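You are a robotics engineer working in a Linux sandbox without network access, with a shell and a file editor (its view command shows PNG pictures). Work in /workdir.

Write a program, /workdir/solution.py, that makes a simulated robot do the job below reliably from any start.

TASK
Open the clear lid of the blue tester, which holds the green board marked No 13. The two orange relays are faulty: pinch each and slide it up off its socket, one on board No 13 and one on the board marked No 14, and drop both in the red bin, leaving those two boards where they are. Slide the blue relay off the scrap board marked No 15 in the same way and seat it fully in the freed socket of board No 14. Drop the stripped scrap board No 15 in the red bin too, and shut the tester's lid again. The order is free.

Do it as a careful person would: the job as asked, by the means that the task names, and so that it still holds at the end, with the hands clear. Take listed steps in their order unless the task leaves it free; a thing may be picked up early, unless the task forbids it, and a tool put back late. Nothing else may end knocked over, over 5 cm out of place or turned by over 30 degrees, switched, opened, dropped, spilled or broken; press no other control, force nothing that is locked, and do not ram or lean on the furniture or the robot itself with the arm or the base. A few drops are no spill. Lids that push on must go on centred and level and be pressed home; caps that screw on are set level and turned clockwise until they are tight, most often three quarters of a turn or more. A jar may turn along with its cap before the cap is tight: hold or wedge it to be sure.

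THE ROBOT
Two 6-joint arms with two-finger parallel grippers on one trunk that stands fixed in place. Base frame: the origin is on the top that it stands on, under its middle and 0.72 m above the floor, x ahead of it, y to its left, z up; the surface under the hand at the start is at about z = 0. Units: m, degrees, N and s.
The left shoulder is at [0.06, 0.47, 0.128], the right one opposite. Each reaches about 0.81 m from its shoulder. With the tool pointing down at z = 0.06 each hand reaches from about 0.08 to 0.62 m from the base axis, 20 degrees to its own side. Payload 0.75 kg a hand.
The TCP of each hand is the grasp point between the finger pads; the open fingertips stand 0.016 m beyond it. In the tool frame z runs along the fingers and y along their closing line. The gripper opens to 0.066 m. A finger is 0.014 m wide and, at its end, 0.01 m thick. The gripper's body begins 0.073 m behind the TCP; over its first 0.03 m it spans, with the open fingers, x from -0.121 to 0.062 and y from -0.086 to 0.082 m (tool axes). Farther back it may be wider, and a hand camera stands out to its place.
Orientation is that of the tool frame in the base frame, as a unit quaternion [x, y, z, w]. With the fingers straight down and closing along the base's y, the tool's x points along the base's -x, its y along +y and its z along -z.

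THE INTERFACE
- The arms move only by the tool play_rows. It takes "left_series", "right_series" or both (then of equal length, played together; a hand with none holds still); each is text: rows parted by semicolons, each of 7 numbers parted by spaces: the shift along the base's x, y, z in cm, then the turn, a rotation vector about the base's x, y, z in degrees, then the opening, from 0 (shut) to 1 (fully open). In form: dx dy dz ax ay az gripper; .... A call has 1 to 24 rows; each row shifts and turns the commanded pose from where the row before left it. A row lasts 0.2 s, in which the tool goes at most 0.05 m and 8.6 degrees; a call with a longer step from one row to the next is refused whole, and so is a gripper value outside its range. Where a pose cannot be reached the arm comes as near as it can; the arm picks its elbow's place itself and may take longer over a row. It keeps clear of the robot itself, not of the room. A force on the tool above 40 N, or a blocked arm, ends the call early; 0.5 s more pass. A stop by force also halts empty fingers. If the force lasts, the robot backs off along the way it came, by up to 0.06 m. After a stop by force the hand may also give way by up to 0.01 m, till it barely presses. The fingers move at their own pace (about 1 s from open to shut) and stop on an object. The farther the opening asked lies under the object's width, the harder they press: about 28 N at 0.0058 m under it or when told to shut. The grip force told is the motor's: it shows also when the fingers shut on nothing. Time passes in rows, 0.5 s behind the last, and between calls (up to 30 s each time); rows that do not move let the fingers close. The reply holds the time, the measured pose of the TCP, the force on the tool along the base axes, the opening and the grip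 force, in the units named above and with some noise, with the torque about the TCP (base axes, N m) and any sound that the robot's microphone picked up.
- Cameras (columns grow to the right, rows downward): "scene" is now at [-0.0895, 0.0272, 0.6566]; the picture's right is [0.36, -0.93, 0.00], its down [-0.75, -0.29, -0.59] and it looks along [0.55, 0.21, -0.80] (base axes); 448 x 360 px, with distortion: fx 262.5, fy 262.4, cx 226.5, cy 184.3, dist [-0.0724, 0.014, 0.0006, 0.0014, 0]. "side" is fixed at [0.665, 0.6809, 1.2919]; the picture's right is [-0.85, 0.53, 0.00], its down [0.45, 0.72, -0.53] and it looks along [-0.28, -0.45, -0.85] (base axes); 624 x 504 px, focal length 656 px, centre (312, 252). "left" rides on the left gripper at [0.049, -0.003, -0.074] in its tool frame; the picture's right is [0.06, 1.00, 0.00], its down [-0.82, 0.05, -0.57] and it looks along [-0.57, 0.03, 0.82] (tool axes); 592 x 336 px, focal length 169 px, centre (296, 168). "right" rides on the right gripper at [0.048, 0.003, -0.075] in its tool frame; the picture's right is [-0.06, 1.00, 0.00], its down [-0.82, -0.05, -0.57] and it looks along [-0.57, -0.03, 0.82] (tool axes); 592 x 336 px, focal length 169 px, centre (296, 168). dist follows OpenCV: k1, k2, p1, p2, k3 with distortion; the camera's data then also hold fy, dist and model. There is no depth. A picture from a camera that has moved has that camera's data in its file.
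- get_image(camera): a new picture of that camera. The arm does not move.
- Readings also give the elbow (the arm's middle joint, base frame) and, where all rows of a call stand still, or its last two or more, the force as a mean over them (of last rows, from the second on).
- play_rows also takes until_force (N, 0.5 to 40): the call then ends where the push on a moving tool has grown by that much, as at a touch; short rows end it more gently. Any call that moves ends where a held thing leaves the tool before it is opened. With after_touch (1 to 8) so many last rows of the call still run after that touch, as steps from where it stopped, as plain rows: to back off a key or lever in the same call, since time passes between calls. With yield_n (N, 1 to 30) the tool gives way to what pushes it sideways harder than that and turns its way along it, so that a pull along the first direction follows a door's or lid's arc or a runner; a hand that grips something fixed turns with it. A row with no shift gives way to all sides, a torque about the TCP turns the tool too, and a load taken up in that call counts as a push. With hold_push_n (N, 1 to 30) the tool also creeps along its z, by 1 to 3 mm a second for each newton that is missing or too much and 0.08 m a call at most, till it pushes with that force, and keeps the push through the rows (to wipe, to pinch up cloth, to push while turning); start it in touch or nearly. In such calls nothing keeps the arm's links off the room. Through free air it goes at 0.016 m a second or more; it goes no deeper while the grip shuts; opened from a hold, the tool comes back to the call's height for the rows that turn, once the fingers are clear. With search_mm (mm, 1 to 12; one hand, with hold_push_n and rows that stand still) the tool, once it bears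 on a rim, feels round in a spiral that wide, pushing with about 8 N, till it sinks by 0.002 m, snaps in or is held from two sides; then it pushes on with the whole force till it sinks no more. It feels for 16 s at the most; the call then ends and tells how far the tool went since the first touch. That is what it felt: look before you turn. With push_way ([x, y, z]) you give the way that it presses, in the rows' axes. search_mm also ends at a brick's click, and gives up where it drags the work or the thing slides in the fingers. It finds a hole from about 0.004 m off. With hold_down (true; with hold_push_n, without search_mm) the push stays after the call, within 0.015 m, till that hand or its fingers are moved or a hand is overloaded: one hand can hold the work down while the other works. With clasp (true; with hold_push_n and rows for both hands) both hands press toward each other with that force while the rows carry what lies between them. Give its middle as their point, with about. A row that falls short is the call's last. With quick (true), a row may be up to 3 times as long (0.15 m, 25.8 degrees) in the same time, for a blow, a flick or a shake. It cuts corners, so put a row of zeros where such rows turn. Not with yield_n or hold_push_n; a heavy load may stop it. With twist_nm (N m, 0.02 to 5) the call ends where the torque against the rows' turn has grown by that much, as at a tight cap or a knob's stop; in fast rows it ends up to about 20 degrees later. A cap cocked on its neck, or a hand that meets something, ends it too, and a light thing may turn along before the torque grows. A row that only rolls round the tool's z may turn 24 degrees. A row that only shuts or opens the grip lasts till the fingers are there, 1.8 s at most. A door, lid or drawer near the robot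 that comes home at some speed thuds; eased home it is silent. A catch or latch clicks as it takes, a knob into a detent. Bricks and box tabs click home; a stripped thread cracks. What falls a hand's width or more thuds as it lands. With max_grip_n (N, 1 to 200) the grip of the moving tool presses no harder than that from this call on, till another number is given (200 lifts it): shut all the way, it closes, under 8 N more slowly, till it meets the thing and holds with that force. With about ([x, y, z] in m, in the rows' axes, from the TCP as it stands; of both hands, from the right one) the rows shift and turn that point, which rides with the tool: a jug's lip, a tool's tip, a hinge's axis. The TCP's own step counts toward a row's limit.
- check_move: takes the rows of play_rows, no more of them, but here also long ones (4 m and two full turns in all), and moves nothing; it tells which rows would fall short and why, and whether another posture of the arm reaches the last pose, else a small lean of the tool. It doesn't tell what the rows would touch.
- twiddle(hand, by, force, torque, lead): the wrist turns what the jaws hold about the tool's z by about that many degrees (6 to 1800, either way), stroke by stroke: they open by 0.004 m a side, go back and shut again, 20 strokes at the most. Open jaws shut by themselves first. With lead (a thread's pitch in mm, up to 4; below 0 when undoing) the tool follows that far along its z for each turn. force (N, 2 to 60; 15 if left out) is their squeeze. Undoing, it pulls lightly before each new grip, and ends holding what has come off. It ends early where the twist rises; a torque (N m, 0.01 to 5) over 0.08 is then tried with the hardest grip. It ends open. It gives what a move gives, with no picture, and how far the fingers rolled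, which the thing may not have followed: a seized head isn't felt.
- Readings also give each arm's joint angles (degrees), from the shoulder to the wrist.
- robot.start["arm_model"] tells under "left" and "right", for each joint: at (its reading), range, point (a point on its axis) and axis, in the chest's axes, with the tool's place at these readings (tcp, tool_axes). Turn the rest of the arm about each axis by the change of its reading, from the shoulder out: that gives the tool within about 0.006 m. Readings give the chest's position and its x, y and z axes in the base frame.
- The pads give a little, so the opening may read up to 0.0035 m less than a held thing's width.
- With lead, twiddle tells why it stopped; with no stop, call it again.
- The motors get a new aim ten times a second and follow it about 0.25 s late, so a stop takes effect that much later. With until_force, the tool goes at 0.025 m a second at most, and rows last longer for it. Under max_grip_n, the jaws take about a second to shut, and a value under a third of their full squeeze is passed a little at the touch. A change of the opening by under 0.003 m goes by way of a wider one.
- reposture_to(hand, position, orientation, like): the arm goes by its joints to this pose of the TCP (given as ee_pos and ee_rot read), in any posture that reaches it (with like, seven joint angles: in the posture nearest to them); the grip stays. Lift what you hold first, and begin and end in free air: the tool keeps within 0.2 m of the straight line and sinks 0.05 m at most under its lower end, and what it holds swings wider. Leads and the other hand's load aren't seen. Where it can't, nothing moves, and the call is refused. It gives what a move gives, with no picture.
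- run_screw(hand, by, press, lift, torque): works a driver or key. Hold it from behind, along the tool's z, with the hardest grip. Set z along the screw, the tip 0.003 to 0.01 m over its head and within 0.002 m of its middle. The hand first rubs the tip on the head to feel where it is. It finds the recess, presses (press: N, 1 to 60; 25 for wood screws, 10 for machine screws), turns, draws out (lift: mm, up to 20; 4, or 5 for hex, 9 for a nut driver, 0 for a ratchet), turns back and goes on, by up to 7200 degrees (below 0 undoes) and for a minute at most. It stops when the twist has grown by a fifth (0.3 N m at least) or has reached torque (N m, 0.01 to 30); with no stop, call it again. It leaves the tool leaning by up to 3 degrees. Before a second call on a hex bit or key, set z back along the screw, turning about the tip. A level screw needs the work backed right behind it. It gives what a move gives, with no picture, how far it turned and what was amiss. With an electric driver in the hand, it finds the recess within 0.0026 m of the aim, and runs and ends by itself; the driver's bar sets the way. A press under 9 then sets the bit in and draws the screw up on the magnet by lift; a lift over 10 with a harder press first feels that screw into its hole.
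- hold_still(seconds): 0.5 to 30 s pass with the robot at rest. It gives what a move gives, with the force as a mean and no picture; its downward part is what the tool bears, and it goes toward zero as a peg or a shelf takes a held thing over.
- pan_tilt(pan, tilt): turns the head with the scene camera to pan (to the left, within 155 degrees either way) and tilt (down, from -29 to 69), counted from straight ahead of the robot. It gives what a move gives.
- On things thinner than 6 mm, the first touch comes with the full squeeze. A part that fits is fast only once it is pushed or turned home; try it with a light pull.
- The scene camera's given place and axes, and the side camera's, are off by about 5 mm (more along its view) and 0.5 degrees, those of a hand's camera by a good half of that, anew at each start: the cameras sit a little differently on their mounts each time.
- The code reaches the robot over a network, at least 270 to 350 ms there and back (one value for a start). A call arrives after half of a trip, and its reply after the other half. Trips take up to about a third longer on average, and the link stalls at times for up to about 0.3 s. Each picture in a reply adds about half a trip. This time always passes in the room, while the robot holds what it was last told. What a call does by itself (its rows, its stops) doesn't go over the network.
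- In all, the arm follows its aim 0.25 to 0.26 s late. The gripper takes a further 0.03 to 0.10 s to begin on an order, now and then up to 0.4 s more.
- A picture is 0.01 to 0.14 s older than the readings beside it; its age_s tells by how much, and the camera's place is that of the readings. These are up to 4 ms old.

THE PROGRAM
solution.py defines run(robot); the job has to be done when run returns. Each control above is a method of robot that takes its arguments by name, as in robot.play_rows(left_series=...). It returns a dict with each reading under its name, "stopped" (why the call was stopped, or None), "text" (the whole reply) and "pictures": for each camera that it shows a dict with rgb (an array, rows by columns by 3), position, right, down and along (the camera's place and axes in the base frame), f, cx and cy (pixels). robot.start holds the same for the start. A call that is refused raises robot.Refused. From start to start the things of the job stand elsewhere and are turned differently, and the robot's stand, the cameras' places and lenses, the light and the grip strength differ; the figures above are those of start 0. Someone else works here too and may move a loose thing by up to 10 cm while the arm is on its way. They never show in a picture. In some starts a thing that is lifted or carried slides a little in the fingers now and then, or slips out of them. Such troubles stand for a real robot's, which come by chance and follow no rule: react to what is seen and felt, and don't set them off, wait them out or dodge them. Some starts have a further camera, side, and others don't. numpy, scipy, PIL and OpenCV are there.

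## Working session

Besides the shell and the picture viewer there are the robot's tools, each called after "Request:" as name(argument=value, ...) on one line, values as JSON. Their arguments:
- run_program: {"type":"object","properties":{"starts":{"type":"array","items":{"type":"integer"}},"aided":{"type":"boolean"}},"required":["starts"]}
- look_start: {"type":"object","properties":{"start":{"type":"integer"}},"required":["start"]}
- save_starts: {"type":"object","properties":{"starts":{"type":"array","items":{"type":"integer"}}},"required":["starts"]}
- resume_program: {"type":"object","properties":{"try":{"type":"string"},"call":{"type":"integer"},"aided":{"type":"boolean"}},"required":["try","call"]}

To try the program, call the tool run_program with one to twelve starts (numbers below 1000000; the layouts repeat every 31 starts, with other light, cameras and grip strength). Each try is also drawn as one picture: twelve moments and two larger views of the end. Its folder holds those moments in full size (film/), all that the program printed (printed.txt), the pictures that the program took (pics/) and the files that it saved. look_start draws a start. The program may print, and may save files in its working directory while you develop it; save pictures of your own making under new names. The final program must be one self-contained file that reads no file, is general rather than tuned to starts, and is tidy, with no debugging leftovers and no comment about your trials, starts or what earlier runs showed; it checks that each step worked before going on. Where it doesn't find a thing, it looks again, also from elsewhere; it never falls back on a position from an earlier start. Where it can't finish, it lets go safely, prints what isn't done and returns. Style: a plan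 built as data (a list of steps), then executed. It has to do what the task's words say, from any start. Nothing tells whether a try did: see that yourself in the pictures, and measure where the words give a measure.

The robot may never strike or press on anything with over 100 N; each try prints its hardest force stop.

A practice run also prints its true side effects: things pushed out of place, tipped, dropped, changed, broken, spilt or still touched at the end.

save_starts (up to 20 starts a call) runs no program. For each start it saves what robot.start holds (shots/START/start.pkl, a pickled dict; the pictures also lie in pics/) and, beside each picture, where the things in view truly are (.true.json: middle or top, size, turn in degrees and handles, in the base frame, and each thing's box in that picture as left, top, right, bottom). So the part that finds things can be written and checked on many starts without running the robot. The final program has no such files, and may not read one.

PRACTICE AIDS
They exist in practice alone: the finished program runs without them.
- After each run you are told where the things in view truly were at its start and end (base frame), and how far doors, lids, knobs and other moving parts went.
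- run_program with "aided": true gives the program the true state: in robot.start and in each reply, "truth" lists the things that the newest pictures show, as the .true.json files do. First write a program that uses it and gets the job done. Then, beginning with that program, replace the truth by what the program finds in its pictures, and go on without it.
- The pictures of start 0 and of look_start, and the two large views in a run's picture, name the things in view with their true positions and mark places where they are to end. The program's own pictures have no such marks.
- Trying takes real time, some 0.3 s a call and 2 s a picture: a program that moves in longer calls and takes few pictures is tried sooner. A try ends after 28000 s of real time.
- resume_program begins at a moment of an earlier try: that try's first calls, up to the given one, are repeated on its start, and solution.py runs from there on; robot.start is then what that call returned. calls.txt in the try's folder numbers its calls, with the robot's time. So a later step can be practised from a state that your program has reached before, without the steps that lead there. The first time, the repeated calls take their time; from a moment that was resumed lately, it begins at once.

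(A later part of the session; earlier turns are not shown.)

```bash
cd /workdir; ls; wc -l src/*; cat tools/build.sh tools/bd.sh; cat src/a_head.py
```

```text
body.py
explib.py
explib2.py
pics
runs
shots
solution.py
src
src_v1
src_v2
src_v3
start0
tools
view
   81 src/a_head.py
  404 src/b_vision.py
  172 src/c_arm.py
  616 src/d_job.py
   42 src/z_dev.py
   36 src/z_drop.py
   34 src/z_exp.py
 1385 total
#!/bin/bash
cd /workdir; cat src/[a-y]_*.py > solution.py; cp solution.py tools/sol.py
if [ -n "$1" ]; then cat "$1" >> solution.py; fi
#!/bin/bash
cd /workdir; tools/build.sh src/z_dev.py; sed "s/@MODE@/$1/; s/@SEED@/${2:-0}/" src/z_drop.py >> solution.py
"""Relay repair at the tester bench, done with the left arm.

Lengths are in metres, angles in degrees and poses are 4x4 matrices in the base frame. The scene
camera tells roughly where things lie; the hand camera measures each one just before it is touched.
"""
import itertools

import cv2
import numpy as np
from scipy.ndimage import map_coordinates
from scipy.spatial import cKDTree
from scipy.spatial.transform import Rotation

# Shapes. A board's frame lies under its middle, with y along it toward the relay's socket.
BOARD_HALF = np.array([0.059, 0.079])
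BOARD_TOP = 0.0016
BOARD_DOTS = 0.001 * np.array([
    (-34.3, 58.4), (-41.2, 45.8), (1.8, 24.7), (37.2, 22.9), (34.5, 21.5), (-25.4, 20.9),
    (26.5, 19.1), (-31.6, 16.4), (0.4, 15.5), (-17.4, 14.6), (22.1, 14.0), (-11.8, 12.3),
    (-53.9, 12.0), (15.2, 11.6), (36.1, 11.1), (-6.2, 5.6), (-6.9, 2.3), (10.9, -0.2),
    (-10.5, -0.6), (17.1, -0.7), (5.3, -7.6), (-19.5, -9.4), (-11.6, -9.5), (-53.0, -9.7),
    (22.1, -10.7), (15.3, -11.2), (3.8, -12.5), (-0.8, -16.6), (8.8, -17.3), (-51.3, -17.7),
    (-26.0, -18.6), (-3.0, -20.0), (23.6, -22.5), (16.0, -24.6), (42.3, -29.1), (30.4, -30.9),
    (-19.2, -31.0), (14.0, -32.1), (25.2, -32.7), (-16.7, -34.1), (32.7, -34.3), (41.6, -34.3),
    (29.1, -39.1), (-18.6, -39.7), (-50.7, -39.8), (12.2, -40.2), (-26.0, -41.5), (-10.5, -41.7),
    (21.9, -41.8), (-35.2, -42.1), (47.7, -45.1), (-1.1, -45.7), (-50.2, -47.4), (-25.6, -49.7),
    (-37.4, -50.3), (14.8, -50.3), (4.6, -50.9), (-14.5, -51.4), (24.7, -51.7), (40.9, -52.2),
    (-47.6, -56.3), (26.7, -61.0), (35.0, -61.8), (17.4, -62.4), (-3.9, -62.8), (-35.8, -63.6),
    (42.7, -64.3), (-28.3, -64.7), (-11.8, -66.5), (-53.9, -68.3), (26.5, -71.4), (-21.5, -71.8),
    (46.2, -72.3), (-35.4, -72.9), (-45.9, -74.1), (-3.3, -75.4), (-28.1, -75.4), (6.9, -76.0)])
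BOARD_PADS = np.array([(-0.055, -0.075), (-0.055, 0.075), (0.055, -0.075), (0.055, 0.075)])
CAPACITORS = [(-0.044, 0.0045, 0.022), (-0.044, -0.025, 0.022), (0.039, -0.012, 0.022)]
CAPACITOR_HALF = np.array([0.007, 0.007, 0.011])
SOCKET_DEPTH = 0.006
CORNERS = np.array(list(itertools.product((-1, 1), repeat=3)))
RELAY_HALF = np.array([0.025, 0.016, 0.015])
RELAY_SEAT = np.array([0.002, 0.052, 0.0166])
RELAY = [CORNERS * RELAY_HALF]
RELAY_FOOT = RELAY[0][::2]
RELAY_LABEL = np.stack(np.mgrid[-42:43, -26:27, 30:31], -1)[:, :, 0] * 0.0005
BIN_HALF, BIN_RIM = np.array([0.1175, 0.075]), 0.125
BIN = [CORNERS * half + middle for half, middle in (
    ((0.1175, 0.075, 0.0325), (0, 0, 0.0325)), ((0.002, 0.075, 0.0625), (-0.1155, 0, 0.0625)),
    ((0.1175, 0.002, 0.0625), (0, -0.073, 0.0625)), ((0.1175, 0.002, 0.0625), (0, 0.073, 0.0625)))]
BIN_MOUTH = [np.array([(x, y, z) for x, z in ((-0.1175, 0.125), (0.1175, 0.125), (0.1175, 0.065))
                       for y in (-0.075, 0.075)])]

# The tester, in the frame of the board that it holds.
CRADLE_HEIGHT = 0.052
HINGE = np.array([0.081, 0.0, 0.012])
BAR, BAR_HALF = np.array([-0.063, 0.0, 0.080]), 0.03
LID_OPEN = 83

# The gripper, in the tool's frame.
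JAW_SPAN, PAD_MIDDLE = 0.066, 0.004
OPEN_FINGERS = [np.array([(0.0091, 0.033, 0.0155), (-0.0006, 0.033, 0.0153), (-0.006, 0.033, -0.0195),
                          (0.0145, 0.0475, -0.0095)]) * (1, side, 1) for side in (-1, 1)]

# Boxes (lowest corner, highest corner) round things, for keeping clear of them.
FINGER_BOXES = [((-0.003, 0, 0), (0.011, 0.01, 0.016)), ((-0.007, 0, -0.025), (0.018, 0.02, 0)),
                ((-0.02, 0, -0.073), (0.028, 0.042, -0.025))]
PALM_BOXES = [((-0.035, -0.086, -0.11), (0.035, 0.086, -0.073)), ((-0.121, -0.025, -0.11), (0.07, 0.025, -0.073))]
BENCH_BOX = ((-2, -2, -1), (2, 2, 0))
BOARD_BOX = ((*-BOARD_HALF, 0), (*BOARD_HALF, BOARD_TOP))
CAPACITOR_BOXES = [((-0.051, -0.032, 0), (-0.037, 0.012, 0.024)), ((0.033, -0.018, 0), (0.045, 0.008, 0.024))]
RELAY_BOX = (-RELAY_HALF, RELAY_HALF)
TESTER_BOXES = [((-0.16, -0.115, -0.052), (0.09, 0.115, 0.001)), ((-0.145, -0.107, 0), (-0.1, -0.013, 0.032))]
LID_BOXES = [((-0.024, -0.105, -0.079), (0.144, 0.105, -0.02)), ((-0.005, -0.04, -0.02), (0.005, 0.04, 0.005))]
BIN_BOX = ((*-BIN_HALF - 0.005, 0), (*BIN_HALF + 0.005, BIN_RIM + 0.012))
MARGIN = 0.012
TRAVEL_HEIGHT, CARRY_HEIGHT = 0.19, 0.075
JOINT_ROOM = (4, 4, 4, 22, 4, 22)

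# The part of the bench within the left arm's reach, and places from which to search it.
WORK_MIDDLE, WORK_HALF = np.array([0.33, 0.25]), (0.25, 0.45)
LOOKOUTS = [(x, y) for y in (0.15, 0.3, 0.45, 0.0) for x in (0.22, 0.35)]
# Spots on which a thing may be put down, and the room that it needs there to be gripped again.
SPOTS = np.mgrid[0.14:0.45:0.02, 0.05:0.35:0.015, 0:1].reshape(3, -1).T
ELBOW_ROOM = ((-0.035, -0.04, 0), (0.025, 0.04, 0.03))

TRIES = 8
```

```bash
cd /workdir; cat src/b_vision.py
```

```text
# ---------------------------------------------------------------- geometry

inv = np.linalg.inv
norm = np.linalg.norm


def frame(shift=(0, 0, 0), turn=(0, 0, 0)):
    """The pose with this shift and this rotation vector."""
    pose = np.eye(4)
    pose[:3, :3] = cv2.Rodrigues(np.radians(np.array(turn, float)))[0]
    pose[:3, 3] = shift
    return pose


def placed(pose, points):
    return np.asarray(points) @ pose[:3, :3].T + pose[:3, 3]


def turn_of(pose):
    return Rotation.from_matrix(pose[:3, :3]).as_rotvec(degrees=True)


def heading(pose):
    return np.degrees(np.arctan2(pose[1, 0], pose[0, 0]))


def moved(pose, shift):
    """The pose shifted along the base's axes."""
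    return frame(shift) @ pose


def pointing(place, lean=0, spin=0):
    """A tool pose with the fingers down; lean tips the wrist toward +x and spin turns the jaws from y."""
    return frame(place, (0, lean, 0)) @ frame(turn=(0, 0, spin)) @ frame(turn=(0, 180, 0))


def backed(tool, distance):
    return tool @ frame((0, 0, -distance))


def tilt_of(pose):
    return np.degrees(np.arccos(np.clip(pose[2, 2], -1, 1)))


def at_height(points, z):
    return np.column_stack([points, np.full(len(points), z)])


def apart(pose, other):
    """The distance and the angle between two poses."""
    return norm((pose - other)[:3, 3]), norm(turn_of(pose @ inv(other)))


def between(poses, step):
    """Poses at most a step apart on the straight way through these, without the first."""
    for here, goal in zip(poses, poses[1:]):
        shift, turn = (goal - here)[:3, 3], turn_of(goal @ inv(here))
        count = int(max(norm(shift) / step, norm(turn) / min(8, 200 * step))) + 1
        for share in np.arange(1, count + 1) / count:
            yield frame(here[:3, 3] + share * shift, share * turn) @ moved(here, -here[:3, 3])


def lattice(*boxes):
    """Points that fill these boxes."""
    sides = [[np.linspace(low, high, int((high - low) / 0.013) + 2) for low, high in zip(*box)] for box in boxes]
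    return np.array([point for side in sides for point in itertools.product(*side)])


def crowding(points, blocks):
    """By how much these points fall short of the margin, summed over blocks: (pose, box)."""
    total = 0.0
    for pose, (low, high) in blocks:
        local = placed(inv(pose), points)
        total += max(0.0, MARGIN - np.maximum(low - local, local - high).max(1).min())
    return total


# ---------------------------------------------------------------- vision

def blur(image, sigma):
    return cv2.GaussianBlur(image, (0, 0), sigma)


def tint(rgb, colour):
    """How strongly each pixel has this colour, whatever its brightness: above 0 where it has."""
    r, g, b = np.moveaxis(rgb, -1, 0)
    excess = {"green": np.minimum(g - r, 2.5 * (g - b)) - 0.08 * g,
              "red": r - np.maximum(g, b) - 3 * np.abs(g - b) - 0.15 * r,
              "orange": np.minimum(np.maximum(0.48 * r - b, 0.71 * r - g), 3 * np.minimum(r - g, g - b) - 0.33 * r),
              "blue": b - g - 0.22 * b}[colour]
    return excess / (rgb.max(-1) + 20)


class View:
    """A picture, freed of its colour cast, together with the pose of the camera that took it."""

    def __init__(self, picture):
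        rgb = picture["rgb"].astype(np.float32)
        greys = rgb[(np.ptp(rgb, axis=-1) < 0.35 * rgb.max(-1)) & (rgb.max(-1) < 245)]
        self.rgb = rgb / np.median(greys / greys.mean(1, keepdims=True), 0)
        self.focal = np.array([picture["f"], picture.get("fy", picture["f"])])
        self.centre = np.array([picture["cx"], picture["cy"]]) - 0.5
        self.dist = np.array(picture.get("dist", np.zeros(5)), float)
        axes = np.column_stack([picture["right"], picture["down"], picture["along"]])
        self.camera = frame(picture["position"], Rotation.from_matrix(axes).as_rotvec(degrees=True))

    def project(self, points):
        """The pixels (column, row) at which these points show."""
        local = placed(inv(self.camera), points)
        x, y = np.moveaxis(local[..., :2] / np.maximum(local[..., 2:], 1e-3), -1, 0)
        if self.dist.any():
            k1, k2, p1, p2, k3 = self.dist
            r = np.minimum(x * x + y * y, 2.5)
            gain = 1 + r * (k1 + r * (k2 + r * k3))
            x, y = (x * gain + 2 * p1 * x * y + p2 * (r + 2 * x * x),
                    y * gain + 2 * p2 * x * y + p1 * (r + 2 * y * y))
        return np.stack([x, y], -1) * self.focal + self.centre

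    def on_level(self, pixel, z):
        """The point at height z that shows at this pixel."""
        lens = np.array([[self.focal[0], 0, self.centre[0]], [0, self.focal[1], self.centre[1]], [0, 0, 1]])
        ray = cv2.undistortPoints(np.array([[pixel]], float), lens, self.dist)
        ray = self.camera[:3, :3] @ np.append(ray, 1)
        return self.camera[:3, 3] + ray * (z - self.camera[2, 3]) / min(ray[2], -1e-3)

    def flat(self, plane, half, step):
        """The picture redrawn on a plane's xy, and the place in that plane of each cell."""
        cells = np.stack(np.meshgrid(*(np.arange(-h, h, step) for h in half), [0.0], indexing="ij"), -1)[:, :, 0]
        pixels = self.project(placed(plane, cells)).clip(-9, 9999).astype(np.float32)
        return cv2.remap(self.rgb, pixels, None, cv2.INTER_CUBIC).clip(0, 255), cells[..., :2]


def sample(image, pixels):
    return map_coordinates(image, [pixels[..., 1], pixels[..., 0]], float, order=1, cval=np.nan)


def adjust(pose, misfit, spread, scale, first):
    """The pose that makes most of misfit(pose) small, held to the first guess by spread (m, degrees)."""
    def trial(x):
        return first @ frame(*(x * spread).reshape(2, 3))

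    offset = inv(first) @ pose
    x = np.r_[offset[:3, 3], turn_of(offset)] / spread
    for _ in range(5):
        error = misfit(trial(x)) / scale
        slope = np.array([misfit(trial(x + 1e-3 * axis)) / scale - error for axis in np.eye(6)]) / 1e-3
        weighted = slope / (1 + error ** 2)
        x -= np.linalg.solve(weighted @ slope.T + np.eye(6), weighted @ error + x)
    return trial(x)


def bright_spots(image, cells, size):
    """Where round bright spots of this radius lie on green, strongest first."""
    step = cells[0, 1, 1] - cells[0, 0, 1]
    s = blur(image[..., 0], 0.7 * size / step) - blur(image[..., 0], 1.6 * size / step)
    around = blur(image, 4 * size / step)
    peak = (s == cv2.dilate(s, np.ones((7, 7)))) & (s > 1.5) & (around[..., 1] > around[..., 0] + 8)
    i, j = np.nonzero(np.pad(peak[1:-1, 1:-1], 1))
    gi, gj = (s[i + 1, j] - s[i - 1, j]) / 2, (s[i, j + 1] - s[i, j - 1]) / 2
    ii, jj = s[i + 1, j] + s[i - 1, j] - 2 * s[i, j], s[i, j + 1] + s[i, j - 1] - 2 * s[i, j]
    ij = (s[i + 1, j + 1] + s[i - 1, j - 1] - s[i + 1, j - 1] - s[i - 1, j + 1]) / 4
    det = ii * jj - ij ** 2
    spots = cells[i, j] - step * np.column_stack([jj * gi - ij * gj, ii * gj - ij * gi]) / (det[:, None] + 1e-9)
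    is_round = det > 0.15 * (ii + jj) ** 2
    return spots[is_round][np.argsort(-s[i, j][is_round])]


def likely_layings(spots, reach, turn):
    """The shifts, turns and scales that lay most of a board's dots on these spots."""
    weight = 1 / np.sqrt(cKDTree(spots).query_ball_point(spots, 0.006, return_length=True))
    edges = np.arange(-reach, reach, 0.0007)
    found = []
    for angle, scale in itertools.product(np.arange(-turn, turn + 1, 2.0), np.arange(0.92, 1.09, 0.027)):
        laid = scale * BOARD_DOTS @ frame(turn=(0, 0, angle))[:2, :2].T
        gaps = (spots[:, None] - laid).reshape(-1, 2)
        bins = ((gaps + reach) / 0.0007).astype(int)
        inside = (np.abs(gaps) < reach - 0.0007).all(1)
        votes = np.bincount(bins[inside] @ (len(edges), 1), np.repeat(weight, len(laid))[inside], len(edges) ** 2)
        votes = votes.reshape(len(edges), -1).astype(np.float32)
        votes = blur(votes, 1.2) - blur(votes, 5)
        i, j = np.unravel_index(votes.argmax(), votes.shape)
        found.append((votes[i, j], edges[[i, j]] + 0.00035, angle, scale))
    return [laying[1:] for laying in sorted(found, key=lambda laying: -laying[0])[:4]]


def match_marks(view, board, first, groups, radii):
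    """Fits the board's marks to the spots seen; gives its pose and the number of marks that agree."""
    for radius in radii:
        points, pixels = [], []
        for marks, seen in groups:
            if len(seen):
                marks = at_height(marks, BOARD_TOP)
                shown = view.project(placed(board, marks))
                size = norm(view.project(placed(board, marks + (0, radius, 0))) - shown, axis=1)
                gap, nearest = cKDTree(seen).query(shown)
                points.append(marks[gap < size])
                pixels.append(seen[nearest[gap < size]])
        points, pixels = np.concatenate(points), np.concatenate(pixels)
        if len(points) < 8:
            return board, 0
        board = adjust(board, lambda pose: (view.project(placed(pose, points)) - pixels).ravel(),
                       (0.05, 0.05, 0.01, 3, 3, 20), max(0.2, 300 * radius), first)
    return board, int((norm(view.project(placed(board, points)) - pixels, axis=1) < 0.45).sum())


def fit_board(view, guess, reach=0.035, turn=12):
    """A board's pose from the dots and corner pads printed on it, or None."""
    def marks_seen(board, margin):
        top = board @ frame((0, 0, BOARD_TOP))
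        image, cells = view.flat(top, BOARD_HALF + margin, 0.0003)
        dots, pads = bright_spots(image, cells, 0.00056)[:450], bright_spots(image, cells, 0.0016)[:60]
        return dots, [(marks, view.project(placed(top, at_height(spots, 0))))
                      for marks, spots in ((BOARD_DOTS, dots), (BOARD_PADS, pads))]

    dots, groups = marks_seen(guess, reach)
    if len(dots) < 20:
        return None
    fits = []
    for shift, angle, scale in likely_layings(dots, reach, turn):
        board = guess @ frame((*shift, 0), (0, 0, angle))
        board[:3, 3] += (view.camera[:3, 3] - board[:3, 3]) * (1 - 1 / scale)
        fits.append(match_marks(view, board, board, groups, (0.002, 0.002, 0.0014, 0.001)))
    board = max(fits, key=lambda fit: fit[1])[0]
    board, count = match_marks(view, board, board, marks_seen(board, 0.003)[1], (0.001, 0.001, 0.0006))
    return board if count >= 25 else None


def silhouette(view, shape, pose):
    """The pixels that a shape (a list of convex solids) covers."""
    mask = np.zeros(view.rgb.shape[:2], np.uint8)
    for solid in shape:
        pixels = view.project(placed(pose, solid)).clip(-4000, 4000)
        cv2.fillConvexPoly(mask, cv2.convexHull(np.int32(16 * pixels)), 1, shift=4)
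    return mask


def outline(view, shape, pose):
    """Points of a shape that lie on its outline in the picture, with the outward direction there."""
    points, normals = [], []
    for solid in shape:
        pixels = view.project(placed(pose, solid))
        ring = cv2.convexHull(pixels.astype(np.float32), returnPoints=False).ravel()
        for a, b in zip(ring, np.roll(ring, -1)):
            along = pixels[b] - pixels[a]
            shares = np.linspace(0.07, 0.93, min(40, int(norm(along) / 2.5)))
            points += [solid[a] + share * (solid[b] - solid[a]) for share in shares]
            normals += [np.array([along[1], -along[0]]) / (norm(along) + 1e-9)] * len(shares)
    points, normals = np.reshape(points, (-1, 3)), np.reshape(normals, (-1, 2))
    beyond = view.project(placed(pose, points)) + 2.5 * normals
    free = sample(silhouette(view, shape, pose).astype(float), beyond) < 0.1
    return points[free], normals[free]


def fit_outline(view, score, shape, pose, spread, reaches):
    """Lays a shape's outline where score falls from 1 to 0; gives the pose and the share that fits."""
    first, share = pose, 0.0
    for reach in reaches:
        points, normals = outline(view, shape, pose)
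        pixels = view.project(placed(pose, points))
        steps = np.arange(-reach - 1.5, reach + 1.6, 0.25)
        profile = sample(score, pixels[:, None] + steps[:, None] * normals[:, None])
        fall, steps = np.nan_to_num(profile[:, :-12] - profile[:, 12:]), steps[6:-6]
        if not len(points) or (fall.max(1) > 0.3).sum() < 12:
            return pose, 0.0
        best = (fall * (1 - 0.4 * np.abs(steps) / reach)).argmax(1)
        height = fall[np.arange(len(best)), best]
        weight = np.maximum(fall - height[:, None] / 2, 0) * (np.abs(steps - steps[best, None]) < 2.5) + 1e-9
        edge = (pixels * normals).sum(1) + weight @ steps / weight.sum(1)

        def misfit(trial):
            return ((view.project(placed(trial, points)) * normals).sum(1) - edge)[height > 0.3]

        pose = adjust(pose, misfit, spread, max(0.5, reach / 5), first)
        share = (np.abs(misfit(pose)) < 1).sum() / max(20, np.isfinite(profile).all(1).sum())
    return pose, share


def coloured(view, colour, behind_arm=False):
    """A score that is 1 on this colour and 0 off it; unknown where the arm and its relay may hide it."""
    score = np.clip(0.5 + tint(view.rgb, colour) / 0.25, 0, 1)
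    if behind_arm:
        dark = (view.rgb.max(-1) < 100) & (np.ptp(view.rgb, axis=-1) < 22)
        hidden = dark | (blur(tint(view.rgb, "orange"), 1) > 0)
        score[cv2.dilate(hidden.astype(np.uint8), np.ones((3, 3))) > 0] = np.nan
    return score


def overlap(view, score, shape, pose, patch):
    """How well a shape's silhouette and a patch of colour cover each other, from 0 to 1."""
    mask = (silhouette(view, shape, pose) > 0) & np.isfinite(score)
    return (mask & (score > 0.5)).sum() / max(1, (mask | patch).sum())


def patches(score, least):
    """The patches of at least so many pixels where score is high, largest first: (mask, middle)."""
    count, labels, stats, middles = cv2.connectedComponentsWithStats((score > 0.5).astype(np.uint8))
    order = sorted(range(1, count), key=lambda k: -stats[k, cv2.CC_STAT_AREA])
    return [(labels == k, middles[k]) for k in order if stats[k, cv2.CC_STAT_AREA] >= least]


FLAT = (0.1, 0.1, 1e-5, 1e-3, 1e-3, 40)


def find_bin(view):
    """The red bin's pose from a picture that shows most of it, or None."""
    score = coloured(view, "red", behind_arm=True)
    for patch, middle in patches(score, 500)[:2]:
        guesses = [frame((*view.on_level(middle, 0.06)[:2], 0), (0, 0, yaw)) for yaw in range(0, 360, 30)]
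        poses = [fit_outline(view, score, BIN, guess, FLAT, (16, 10, 6, 3, 2))[0] for guess in guesses]
        covers = [overlap(view, score, BIN, pose, patch) for pose in poses]
        if max(covers) > 0.72:
            return poses[int(np.argmax(covers))]
    return None


def solid(score):
    """The score with its nearly convex patches filled out, over a relay's pins and print and to its pale edge."""
    score = cv2.morphologyEx(score, cv2.MORPH_CLOSE, np.ones((5, 5)))
    for patch, _ in patches(score, 100):
        hull = np.zeros(patch.shape, np.uint8)
        cv2.fillConvexPoly(hull, cv2.convexHull(np.argwhere(patch.T)), 1)
        if patch.sum() > 0.65 * hull.sum():
            score = np.maximum(score, hull)
    return (score + cv2.dilate(score, np.ones((3, 3)))) / 2


def find_relays(view, score):
    """The poses of relays that show whole where score is high, however they lie; the likeliest first."""
    lyings = [frame(turn=(0, 0, yaw)) @ frame(turn=(0, pitch, 0)) for yaw, pitch in
              ((0, 0), (30, 0), (60, 0), (90, 0), (120, 0), (150, 0), (0, 90), (45, 90))]
    fits = []
    for (patch, middle), lying in itertools.product(patches(score, 150)[:10], lyings):
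        place = view.on_level(middle, 0.03)
        size = silhouette(view, RELAY, moved(lying, place)).sum() / patch.sum()
        place += (place - view.camera[:3, 3]) * (np.sqrt(size) - 1)
        if -0.07 < place[2] < 0.14 and (np.abs(place[:2] - WORK_MIDDLE) < WORK_HALF).all():
            pose, share = fit_outline(view, score, RELAY, moved(lying, place), (0.02, 0.02, 0.02, 5, 5, 15),
                                      (10, 6, 4, 2, 2))
            cover = overlap(view, score, RELAY, pose, patch)
            if cover > 0.78:
                fits.append((cover + 0.1 * share - 0.1 * norm(pose[2, :3] - lying[2, :3]), pose))
    return [pose for _, pose in sorted(fits, key=lambda fit: -fit[0])]


def label_of(view, relay):
    """The white print on top of a blue relay, as it shows if the relay has this pose."""
    pixels = view.project(placed(relay, RELAY_LABEL))
    return np.nan_to_num(sample(view.rgb[..., 0], pixels) / (sample(view.rgb[..., 2], pixels) + 15))


def fit_label(view, label, guess):
    """The blue relay's pose from its print as seen before, or None."""
    def strokes(image, sigma):
        detail = blur(image, sigma) - blur(image, 3 * sigma + 2)
        return detail[::2, ::2].ravel() / (detail.std() + 1e-6)

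    pose = guess
    for sigma in (4, 4, 2, 1):
        wanted = strokes(label, sigma)
        pose = adjust(pose, lambda trial: strokes(label_of(view, trial), sigma) - wanted,
                      (0.005, 0.003, 0.005, 3, 10, 3), 1.0, guess)
    return pose if (strokes(label_of(view, pose), 1) * wanted).mean() > 0.7 else None


def green_places(view, z):
    """Where boards seem to lie at height z, clearest first."""
    step = 0.005
    image, cells = view.flat(frame((*WORK_MIDDLE, z)), WORK_HALF, step)
    green = blur((tint(image, "green") > 0).astype(np.float32), 0.035 / step)
    peaks = (green == cv2.dilate(green, np.ones((17, 17)))) & (green > 0.2)
    return cells[peaks][np.argsort(-green[peaks])] + WORK_MIDDLE


def lid_pose(tester, angle):
    """The frame of the lid's handle bar when the lid stands at this angle."""
    return tester @ frame(HINGE, (0, angle, 0)) @ frame(BAR - HINGE)


def fit_lid(view, tester, expected):
    """The lid's angle, from where its dark handle shows (first sought near the angle expected), or None."""
    light = np.log(view.rgb.max(-1) + 10)
    along = np.linspace(-1, 1, 21)[:, None] * (0, BAR_HALF, 0)
    angles, contrasts = np.arange(-2, 88, 0.5), []
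    for angle in angles:
        bar = placed(lid_pose(tester, angle), along)
        side = np.cross(bar[0] - bar[-1], bar - view.camera[:3, 3])
        side /= norm(side, axis=1, keepdims=True)
        left, right, *core = (sample(light, view.project(bar + side * shift))
                              for shift in (-0.0058, 0.0058, -0.0025, 0, 0.0025))
        contrasts.append(np.nan_to_num(np.minimum(left, right) - np.mean(core, 0)).clip(-0.3, 0.8).mean())
    for reach in (10, 90):
        near = np.where(np.abs(angles - expected) < reach, contrasts, 0)
        if near.max() > 0.24:
            return angles[near.argmax()]
    return None


def fit_mount(view, tool, brightness):
    """Where the hand camera truly sits on the tool, from the outline of the open fingers, or None."""
    darkness = 1 - np.clip((brightness - 50) / 90, 0, 1)
    seen, share = fit_outline(view, darkness, OPEN_FINGERS, tool, (0.005, 0.005, 0.004, 0.01, 0.01, 0.01),
                              (14, 8, 4, 2, 2))
    return inv(seen) @ view.camera if share > 0.45 else None
```

```bash
cd /workdir; cat src/c_arm.py
```

```text
# ---------------------------------------------------------------- the arm

class Setback(Exception):
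    """A step did not go as planned; it may be tried again."""


class Impasse(Setback):
    """A step cannot be done, and trying again will not help."""


class Arm:
    """The left arm, steered in true poses despite its soft joints and its offset readings."""

    def __init__(self, robot):
        self.robot = robot
        model, chest = robot.start["arm_model"]["left"], np.array(robot.start["chest position"])
        self.real = norm(model["axis"], axis=1) > 0.5
        self.axes = np.array(model["axis"])[self.real]
        self.axes /= norm(self.axes, axis=1, keepdims=True)
        self.points = np.array(model["point"])[self.real] + chest
        self.low, self.high = np.array(model["range"])[self.real].T
        self.home_joints = np.array(model["at"])[self.real]
        self.home = frame(model["tcp"] + chest,
                          Rotation.from_matrix(np.transpose(model["tool_axes"])).as_rotvec(degrees=True))
        # By how much each joint's command must lead it when it turns forward (row 0) or back (row 1).
        self.lead = np.array([[0.15, 0.0, 0.05, 0.15, 0.2, 0.2], [-0.15, -1.7, -0.75, -0.15, -0.2, -0.3]])
        # What the readings lack of the true pose, as last seen.
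        self.tilt, self.rise = np.eye(3), 0.0
        self.jaws, self.command = 1.0, None
        self.note(robot.start)

    def note(self, reply):
        self.read = frame(reply["left_ee_pos"], Rotation.from_quat(reply["left_ee_rot"]).as_rotvec(degrees=True))
        self.angles, self.opening = list(reply["left_joint angles"]), reply["left_opening"]
        return reply

    @property
    def tool(self):
        pose = moved(self.read, (0, 0, self.rise))
        pose[:3, :3] = self.tilt @ pose[:3, :3]
        return pose

    def as_read(self, tool):
        pose = moved(tool, (0, 0, -self.rise))
        pose[:3, :3] = self.tilt.T @ pose[:3, :3]
        return pose

    def forward(self, joints):
        """The tool's pose at these joint angles, and how it changes with each (per radian)."""
        pose, axes, points = np.eye(4), [], []
        for axis, point, change in zip(self.axes, self.points, joints - self.home_joints):
            axes.append(pose[:3, :3] @ axis)
            points.append(placed(pose, point))
            pose = pose @ frame(point, axis * change) @ frame(-point)
        pose = pose @ self.home
        return pose, np.hstack([np.cross(axes, pose[:3, 3] - np.array(points)), axes]).T

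    def solve(self, goal, joints):
        """The joint angles near these that give a pose."""
        for _ in range(30):
            pose, slope = self.forward(joints)
            error = np.r_[goal[:3, 3] - pose[:3, 3], np.radians(turn_of(goal @ inv(pose)))]
            if norm(error) < 1e-5:
                return joints
            change = np.degrees(np.linalg.solve(slope.T @ slope + 1e-6 * np.eye(6), slope.T @ error))
            joints = joints + change * min(1, 15 / np.abs(change).max())
        raise Setback("a pose is out of reach")

    def route(self, tools, step):
        """The joint angles on the straight way from here through these poses."""
        path = [self.solve(self.read, np.array(self.angles)[self.real])]
        for pose in between([self.read, *map(self.as_read, tools)], step):
            path.append(self.solve(pose, path[-1]))

    def strain(self, *tools):
        """By how many degrees the way through these poses comes too near a joint's end or flips the wrist."""
        try:
            path = self.route(tools, 0.03)
        except Setback:
            return np.inf
        excess = (np.maximum(self.low - path, path - self.high) + JOINT_ROOM).max(1).clip(0)
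        return max(excess.max() - excess[0], excess[-1], np.abs(np.diff(path, axis=0)).max() - 25)

    def eased(self, tool):
        """The pose, with the wrist tipped toward the shoulder as far as it takes to reach it."""
        shoulder, elbow, wrist = self.points[[1, 2, 4]]
        reach = norm(elbow - shoulder) + norm(wrist - elbow) - 0.02
        axis = np.cross((0, 0, 1), shoulder - tool[:3, 3])
        for lean in range(0, 50, 2):
            tipped = frame(tool[:3, 3], lean * axis / norm(axis)) @ moved(tool, -tool[:3, 3])
            if norm(placed(self.as_read(tipped) @ inv(self.home), wrist) - shoulder) < reach:
                break
        return tipped

    def raised(self, tool, height=TRAVEL_HEIGHT):
        return self.eased(moved(tool, (0, 0, max(0, height - tool[2, 3]))))

    def body(self, jaws):
        """Points of the gripper, in the tool's frame."""
        finger = lattice(*FINGER_BOXES) + (0, jaws * JAW_SPAN / 2, 0)
        return np.vstack([finger, finger * (1, -1, 1), lattice(*PALM_BOXES)])

    def play(self, commands, **options):
        """Sends commanded poses as rows."""
        commands = list(between([self.command, *commands], 0.045))
        for start in range(0, len(commands), 24):
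            rows, last, self.command = [], self.command, None
            for command in commands[start:start + 24]:
                row = [*(100 * (command - last)[:3, 3]), *turn_of(command @ inv(last)), self.jaws]
                rows.append(" ".join(f"{value:.4f}" for value in row))
                last = command
            reply = self.note(self.robot.play_rows(left_series="; ".join(rows), **options))
            if reply["stopped"]:
                raise Setback(reply["stopped"])
            if "out of reach" in reply["text"] or apart(self.read, last)[0] > 0.05:
                raise Setback("the arm fell short of its aim")
            self.command = last
            if self.jaws == 0 and self.empty:
                raise Setback("the fingers are empty")

    @property
    def empty(self):
        return self.opening < 0.004

    def anchor(self, anew=False):
        """Rows are relative, so the commanded pose must be known exactly: sets it if it isn't, or anew."""
        if anew or self.command is None:
            here, self.command = self.read if self.command is None else self.command, None
            self.note(self.robot.reposture_to(hand="left", position=here[:3, 3].tolist(), like=self.angles,
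                                              orientation=Rotation.from_matrix(here[:3, :3]).as_quat().tolist()))
            self.command = here

    def glide(self, *tools, step=0.03, free=True):
        """Moves straight through these poses. Free of contact, it learns the leads from where it ends."""
        self.anchor()
        path = self.route(tools, step)
        if (np.maximum(self.low - path, path - self.high)[1:] > 0).any():
            raise Setback("a joint would pass its end")
        ways = np.clip(np.diff(path, axis=0) / 0.03, -1, 1)
        middle, half = self.lead.mean(0), (self.lead[0] - self.lead[1]) / 2
        aims = [path[0] + ways[0] * half, *(path[1:] + ways * half), *[path[-1] + ways[-1] * half] * 2, path[-1]]
        self.play([self.forward(aim + middle)[0] for aim in aims])
        if free:
            short = np.clip(path[-1] - self.solve(self.read, path[-1]), -1, 1)
            self.lead += 0.6 * short * [ways[-1] == 1, ways[-1] == -1]
            self.lead = np.array([self.lead.max(0).clip(-0.8, 0.8), self.lead.min(0).clip(-3.5, 0.3)])

    def settle(self, tool, within=0.0015, step=0.01):
        """Goes to a pose and corrects until the readings agree with it."""
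        for _ in range(4):
            self.glide(tool, step=step)
            distance, angle = apart(self.tool, tool)
            if distance < within and angle < 1:
                return

    def way_to(self, tool, height=TRAVEL_HEIGHT):
        """Poses that lead up, across and down to this one, unwinding the wrist on the way if need be."""
        start, end = self.raised(self.tool, height), self.raised(tool, height)
        unwound = self.eased(pointing((start + end)[:3, 3] / 2, spin=-45))
        return min([start, end, self.eased(tool)], [start, unwound, end, self.eased(tool)],
                   key=lambda way: self.strain(*way))

    def travel(self, tool, height=TRAVEL_HEIGHT):
        self.glide(*self.way_to(tool, height))

    def grip(self, jaws, force=200):
        self.anchor()
        self.jaws = jaws
        self.play([self.command] * 2, max_grip_n=force)
```

```bash
cd /workdir; sed -n 1,330p src/d_job.py
```

```text
# ---------------------------------------------------------------- what is known of the bench

HALF_TURN = frame(turn=(0, 0, 180))


def tipped_grips(thing, grips, spin, best_lean=0):
    """Grips in a thing's frame, each also leaned and turned half round; those near this spin and lean first."""
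    wanted = pointing((0, 0, 0), spin=spin)[:3, 0]
    found = []
    for (rank, grip), lean, twin in itertools.product(enumerate(grips), (0, -15, 15, -27, 27, -38), (0, 180)):
        leaned = frame((-0.01 * np.sin(np.radians(lean)), 0, 0), (0, lean, 0))
        grip = grip @ frame(turn=(0, 0, twin)) @ leaned @ frame((-PAD_MIDDLE, 0, 0))
        found.append((20 * rank + abs(lean - best_lean) - 40 * ((thing @ grip)[:3, 0] @ wanted), grip))
    return [grip for _, grip in sorted(found, key=lambda item: item[0])]


def relay_grips(relay, axes=(1, 2, 0), best_lean=0):
    """Grips from above on a relay that close along those of these axes that lie nearly level."""
    grips = []
    for closing in relay[:3, list(axes)].T:
        if abs(closing[2]) < 0.5:
            across = np.cross(closing, (0, 0, -1)) / np.hypot(*closing[:2])
            grip = relay.copy()
            grip[:3, :3] = np.column_stack([across, closing, np.cross(across, closing)])
            grips.append(backed(inv(relay) @ grip, np.abs(grip[:3, 2] @ relay[:3, :3]) @ RELAY_HALF - 0.002))
    return tipped_grips(relay, grips, 0, best_lean)


def bar_grip(tester, angle):
    place = placed(inv(tester) @ lid_pose(tester, angle), (0, 0, 0))
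    return backed(tester @ pointing(place, lean=-15 + 22 * angle / LID_OPEN, spin=90), 0.004)


class Bench:
    """Where things are, and the ways of finding that out."""

    def __init__(self, robot):
        self.robot, self.arm = robot, Arm(robot)
        self.told_mount = inv(self.arm.read) @ View(robot.start["pictures"]["left"]).camera
        self.mount = self.told_mount
        self.boards, self.lid = {}, 0.0
        self.sockets = {13: "orange", 14: "orange", 15: "blue"}
        self.bin, self.bin_from_head = None, None
        self.label = None

    def seat(self, number):
        return self.boards[number] @ frame(RELAY_SEAT)

    def blocks(self):
        """All that the hand must keep clear of."""
        blocks = [(np.eye(4), BENCH_BOX), (self.bin, BIN_BOX)]
        blocks += itertools.product(self.boards.values(), [BOARD_BOX, *CAPACITOR_BOXES])
        blocks += [(self.seat(number), RELAY_BOX) for number in self.sockets]
        blocks += [(self.boards[13], box) for box in TESTER_BOXES]
        return blocks + [(lid_pose(self.boards[13], self.lid), box) for box in LID_BOXES]

    def cleared(self, tool, body):
        """A pose of the tool, raised until these points in its frame are clear of everything."""
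        blocks = self.blocks()
        poses = (self.arm.eased(moved(tool, (0, 0, lift))) for lift in np.arange(0, 0.3, 0.005))
        return next((pose for pose in poses if not crowding(placed(pose, body), blocks)), self.arm.raised(tool))

    def in_bin(self, pose):
        place = placed(inv(self.bin), pose[:3, 3])
        return (np.abs(place) < (*BIN_HALF, 0.09)).all()

    def hand_view(self):
        view = View(self.robot.get_image(camera="left")["pictures"]["left"])
        self.arm.read = view.camera @ inv(self.told_mount)
        view.camera = self.arm.tool @ self.mount
        return view

    def head_view(self):
        return View(self.robot.get_image(camera="scene")["pictures"]["scene"])

    def look_around(self, likely):
        """Views of the hand camera: from above the places that likely(head's view) gives, then all over."""
        self.arm.glide(self.arm.raised(self.arm.tool))
        for x, y in [*likely(self.head_view()), *LOOKOUTS]:
            self.arm.travel(pointing((np.clip(x + 0.01, 0.18, 0.36), y, 0.21)))
            yield self.hand_view()

    def note_board(self, number, view, pose):
        """Notes a board's pose. Those that stay put lie level, so they also correct the arm's readings."""
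        if number != 15:
            tcp = self.arm.tool[:3, 3]
            fix = frame(tcp, np.degrees(np.cross(pose[:3, 2], (0, 0, 1)))) @ frame(-tcp)
            rise = (CRADLE_HEIGHT if number == 13 else 0) - (fix @ pose)[2, 3]
            self.arm.tilt, self.arm.rise = fix[:3, :3] @ self.arm.tilt, self.arm.rise + rise
            view.camera, pose = (moved(fix, (0, 0, rise)) @ seen for seen in (view.camera, pose))
        self.boards[number] = pose

    def socket_holds(self, view, board):
        """The colour of the relay in a board's socket, or None."""
        mask = silhouette(view, RELAY, board @ frame(RELAY_SEAT)) > 0
        for colour in ("orange", "blue"):
            if (tint(view.rgb[mask], colour) > 0).sum() > 0.25 * mask.sum():
                return colour
        return None

    def identify(self, view, pose, sought):
        """A board's number, by the tester that holds it, else by its relay, else by its place."""
        if abs(pose[2, 3] - CRADLE_HEIGHT) < 0.025 and apart(pose, self.boards.get(13, pose))[0] < 0.12:
            return 13
        holds = self.socket_holds(view, pose)
        by_relay = [number for number in (14, 15) if holds and self.sockets.get(number) == holds]
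        by_place = [number for number, known in self.boards.items() if np.less(apart(pose, known), (0.03, 12)).all()]
        return (by_relay + by_place + [sought if sought in self.boards and sought != 13 else None])[0]

    def search(self, number):
        """Looks for a board anew."""
        def likely(view):
            others = [pose[:2, 3] for other, pose in self.boards.items() if other != number]
            return [place for place in green_places(view, 0.02) if all(norm(place - other) > 0.06 for other in others)]

        for view in self.look_around(likely):
            for z in (0, CRADLE_HEIGHT):
                for place in green_places(view, z):
                    if norm(place - self.arm.tool[:2, 3]) < 0.12:
                        pose = fit_board(view, frame((*place, z)), reach=0.045, turn=180)
                        found = None if pose is None else self.identify(view, pose, number)
                        if found:
                            self.note_board(found, view, pose)
                        if found == number:
                            return
        raise Setback(f"board No {number} was not found")

    def sight(self, number):
        """Measures a board from where the hand is; gives the view."""
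        view = self.hand_view()
        pose = fit_board(view, self.boards[number])
        if pose is None:
            self.search(number)
            raise Setback(f"board No {number} did not show where it was last seen")
        self.note_board(number, view, pose)
        return view

    def see_lid(self):
        """Measures the lid's angle, and leaves the hand before its handle."""
        for _ in range(3):
            self.arm.travel(backed(bar_grip(self.boards[13], self.lid), 0.06))
            angle, expected = fit_lid(self.sight(13), self.boards[13], self.lid), self.lid
            if angle is not None:
                self.lid = angle
                if abs(angle - expected) < 10:
                    return
            self.arm.glide(self.above_lid())
            angle = fit_lid(self.sight(13), self.boards[13], self.lid)
            self.lid = self.lid if angle is None else angle
        raise Setback("the lid's handle was not found")

    def above_lid(self):
        return pointing(placed(self.boards[13], (-0.03, 0, 0.235)), spin=90)

    def watch_bin(self):
        """Follows the bin with the head camera; tells whether it has moved."""
        view = self.head_view()
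        if self.bin is not None:
            pose, share = fit_outline(view, coloured(view, "red", behind_arm=True), BIN, self.bin_from_head,
                                      FLAT, (3, 2))
            if share > 0.4 and apart(pose, self.bin_from_head)[0] < 0.008:
                return False
        pose = find_bin(view)
        for pan in (0, -25, 20):
            if pose is None:
                self.arm.travel(pointing((0.22, 0.3, 0.3)))
                self.robot.pan_tilt(pan=pan, tilt=55)
                pose = find_bin(self.head_view())
        if pose is None:
            raise Setback("the red bin was not found")
        self.bin = pose if self.bin is None else self.bin @ inv(self.bin_from_head) @ pose
        self.bin_from_head = pose
        return True

    def along_bin(self, place):
        """A pose in the bin's frame, turned so that its x points away from the robot."""
        return self.bin @ (np.eye(4) if self.bin[0, 0] > 0 else HALF_TURN) @ frame(place)

    def see_bin(self):
        """Measures the bin with the hand camera above it; gives the view."""
        view = self.hand_view()
        pose, share = fit_outline(view, coloured(view, "red", behind_arm=True), BIN, self.bin,
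                                  (0.02, 0.02, 0.003, 0.7, 0.7, 4), (24, 14, 8, 4, 2))
        if share > 0.5:
            self.bin = frame((*pose[:2, 3], 0), (0, 0, heading(pose)))
        return view

    def area_in_bin(self, colour):
        """How much of the bin's floor shows this colour, in square metres."""
        step, covered = 0.002, False
        for x in (-0.03, -0.1):
            self.arm.travel(self.along_bin((x, 0.03, 0)) @ pointing((0, 0, 0.2), spin=-90))
            image, _ = self.see_bin().flat(self.bin @ frame((0, 0, 0.02)), BIN_HALF, step)
            covered |= tint(image, colour) > 0
        return covered.sum() * step ** 2

    def astray(self, view, colour):
        """A score that is 1 where this colour shows, but not in the bin nor in a socket known to hold it."""
        score = coloured(view, colour)
        score[silhouette(view, BIN_MOUTH, self.bin) > 0] = 0
        for number in self.sockets:
            if self.sockets[number] == colour:
                score[silhouette(view, [1.3 * RELAY[0]], self.seat(number)) > 0] = 0
        return solid(score)

    def rested(self, view, relay, colour):
        """A relay's pose, slid along the line of sight until it lies on the bench or (if orange) the tester."""
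        low, high = TESTER_BOXES[0]
        place = placed(inv(self.boards[13]), relay[:3, 3])
        on_tester = colour == "orange" and (np.less(low, place) & np.less(place, high))[:2].all()
        gap = placed(relay, RELAY[0])[:, 2].min() - CRADLE_HEIGHT * on_tester
        sight = relay[:3, 3] - view.camera[:3, 3]
        return moved(relay, sight / sight[2] * (np.clip(gap, -0.003, 0.008) - gap))

    def loose_relays(self, view, colour, slack):
        """The poses of the relays that seem to lie outside the bin, with at most this slack in their distance."""
        for seen in find_relays(view, self.astray(view, colour)):
            relay = self.rested(view, seen, colour)
            if apart(relay, seen)[0] < slack and not self.in_bin(relay):
                yield relay

    def view_from_above(self, thing, height):
        above = self.cleared(pointing(thing[:3, 3] + (-0.005, 0, height)), self.arm.body(1.0))
        self.arm.travel(above, height=0 if apart(above, self.arm.tool)[0] < 0.05 else TRAVEL_HEIGHT)
        return self.hand_view()

    def find_stray(self, colour):
        """The pose of a relay that lies loose, or None."""
        def likely(view):
            here = self.arm.tool[:2, 3]
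            places = [view.on_level(middle, 0.04)[:2] for _, middle in patches(self.astray(view, colour), 25)]
            places = sorted((place for place in places if (np.abs(place - WORK_MIDDLE) < WORK_HALF).all()),
                            key=lambda place: norm(place - here))
            return [here, *places[:3]]

        self.arm.grip(1.0)
        for view in self.look_around(likely):
            tried = []
            for relay in self.loose_relays(view, colour, 0.04):
                if all(apart(relay, other)[0] > 0.04 for other in tried):
                    tried.append(relay)
                    for pose in self.loose_relays(self.view_from_above(relay, 0.11), colour, 0.015):
                        return pose
        return None

    def blue_relay(self, view, guess):
        """The blue relay's exact pose if it shows its label about there, either way round, or None."""
        outlined, _ = fit_outline(view, coloured(view, "blue"), RELAY, guess,
                                  (0.008, 0.003, 0.008, 2, 5, 2), (16, 10, 5, 2.5))
        for start, twin in itertools.product((guess, outlined), (np.eye(4), HALF_TURN)):
            pose = fit_label(view, self.label, start @ twin)
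            if pose is not None:
                return pose
        return None


# ---------------------------------------------------------------- the steps

class Job(Bench):
    """Each step goes on from whatever state it finds, so it can be run again after a setback."""

    def __init__(self, robot):
        super().__init__(robot)
        # The carried thing's pose in the tool's frame, and its box.
        self.hold, self.load = None, None
        self.binned, self.upset = 0.0, False

    # ---- handling

    def pick(self, pose, grips, half, locate, box):
        """Lifts a thing by a part of this half size, with the clearest of these grips.

        locate(last pose) measures the thing on the way, and box is the room that it takes up.
        """
        arm, blocks = self.arm, self.blocks()

        def width(grip):
            return 2 * np.abs(grip[:3, 1]) @ half

        def jaws(grip):
            return min(1.0, (width(grip) + 0.024) / JAW_SPAN)

        def cramped(grip):
            sweep = np.vstack([arm.body(jaws(grip)) - (0, 0, back) for back in (0, 0.03, 0.06)])
            return round(crowding(placed(pose @ grip, sweep), blocks) / 0.005)

        grip = next((grip for grip in sorted(grips, key=cramped)[:16]
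                     if not arm.strain(*arm.way_to(backed(pose @ grip, 0.06)), pose @ grip)), None)
        if grip is None or cramped(grip) > 8:
            raise Setback("there is no room or reach for a grip")
        arm.travel(backed(pose @ grip, 0.06))
        arm.grip(jaws(grip))
        for distance in (0.025, 0):
            pose, last = locate(pose), pose
            if not np.less(apart(pose, last), (0.025, 25)).all():
                raise Setback("the thing lies elsewhere than it did")
            arm.settle(backed(pose @ grip, distance), within=0.003 if distance else 0.0015)
        for distance in (0.003, 0.006, 0.02):
            arm.grip(0.0)
            if arm.opening < width(grip) + 0.003:
                break
            arm.grip(jaws(grip))
            arm.settle(backed(pose @ grip, distance))
        else:
            raise Setback("the fingers close on more than they should")
        self.hold, self.load = inv(arm.tool) @ pose, box
        start = arm.tool
        for height in (0.004, 0.009, 0.018):
            arm.glide(moved(start, (0, 0, height)), step=0.003)

    def laden_body(self):
        """Points of the gripper and of what it carries, in the tool's frame."""
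        return np.vstack([self.arm.body(self.arm.opening / JAW_SPAN), placed(self.hold, lattice(self.load))])

    def carry(self, goal):
        """Takes the carried thing to a pose of the tool, low over the bench and over what stands on it."""
        arm, body, low = self.arm, self.laden_body(), min(goal[2, 3], CARRY_HEIGHT)
        way = [moved(tool, (0, 0, low - tool[2, 3])) for tool in (arm.tool, *arm.way_to(goal, 0)[1:])]
        way = [way[0], *between(way, 0.02)]
        lifts = np.array([self.cleared(tool, body)[2, 3] - low for tool in way])
        ramps = 0.025 * (np.abs(np.arange(len(way)) - np.arange(len(way))[:, None]) - 1).clip(0)
        way = [arm.eased(moved(tool, (0, 0, lift))) for tool, lift in zip(way, (lifts - ramps).max(1))]
        way.append(arm.eased(goal))
        arm.glide(*(arm.way_to(goal) if arm.strain(*way) else way))

    def set_down(self, tool):
        """Puts the carried thing on the nearest spot with room to grip it again, the tool turned like this one."""
        arm, blocks = self.arm, self.blocks()[1:]
```

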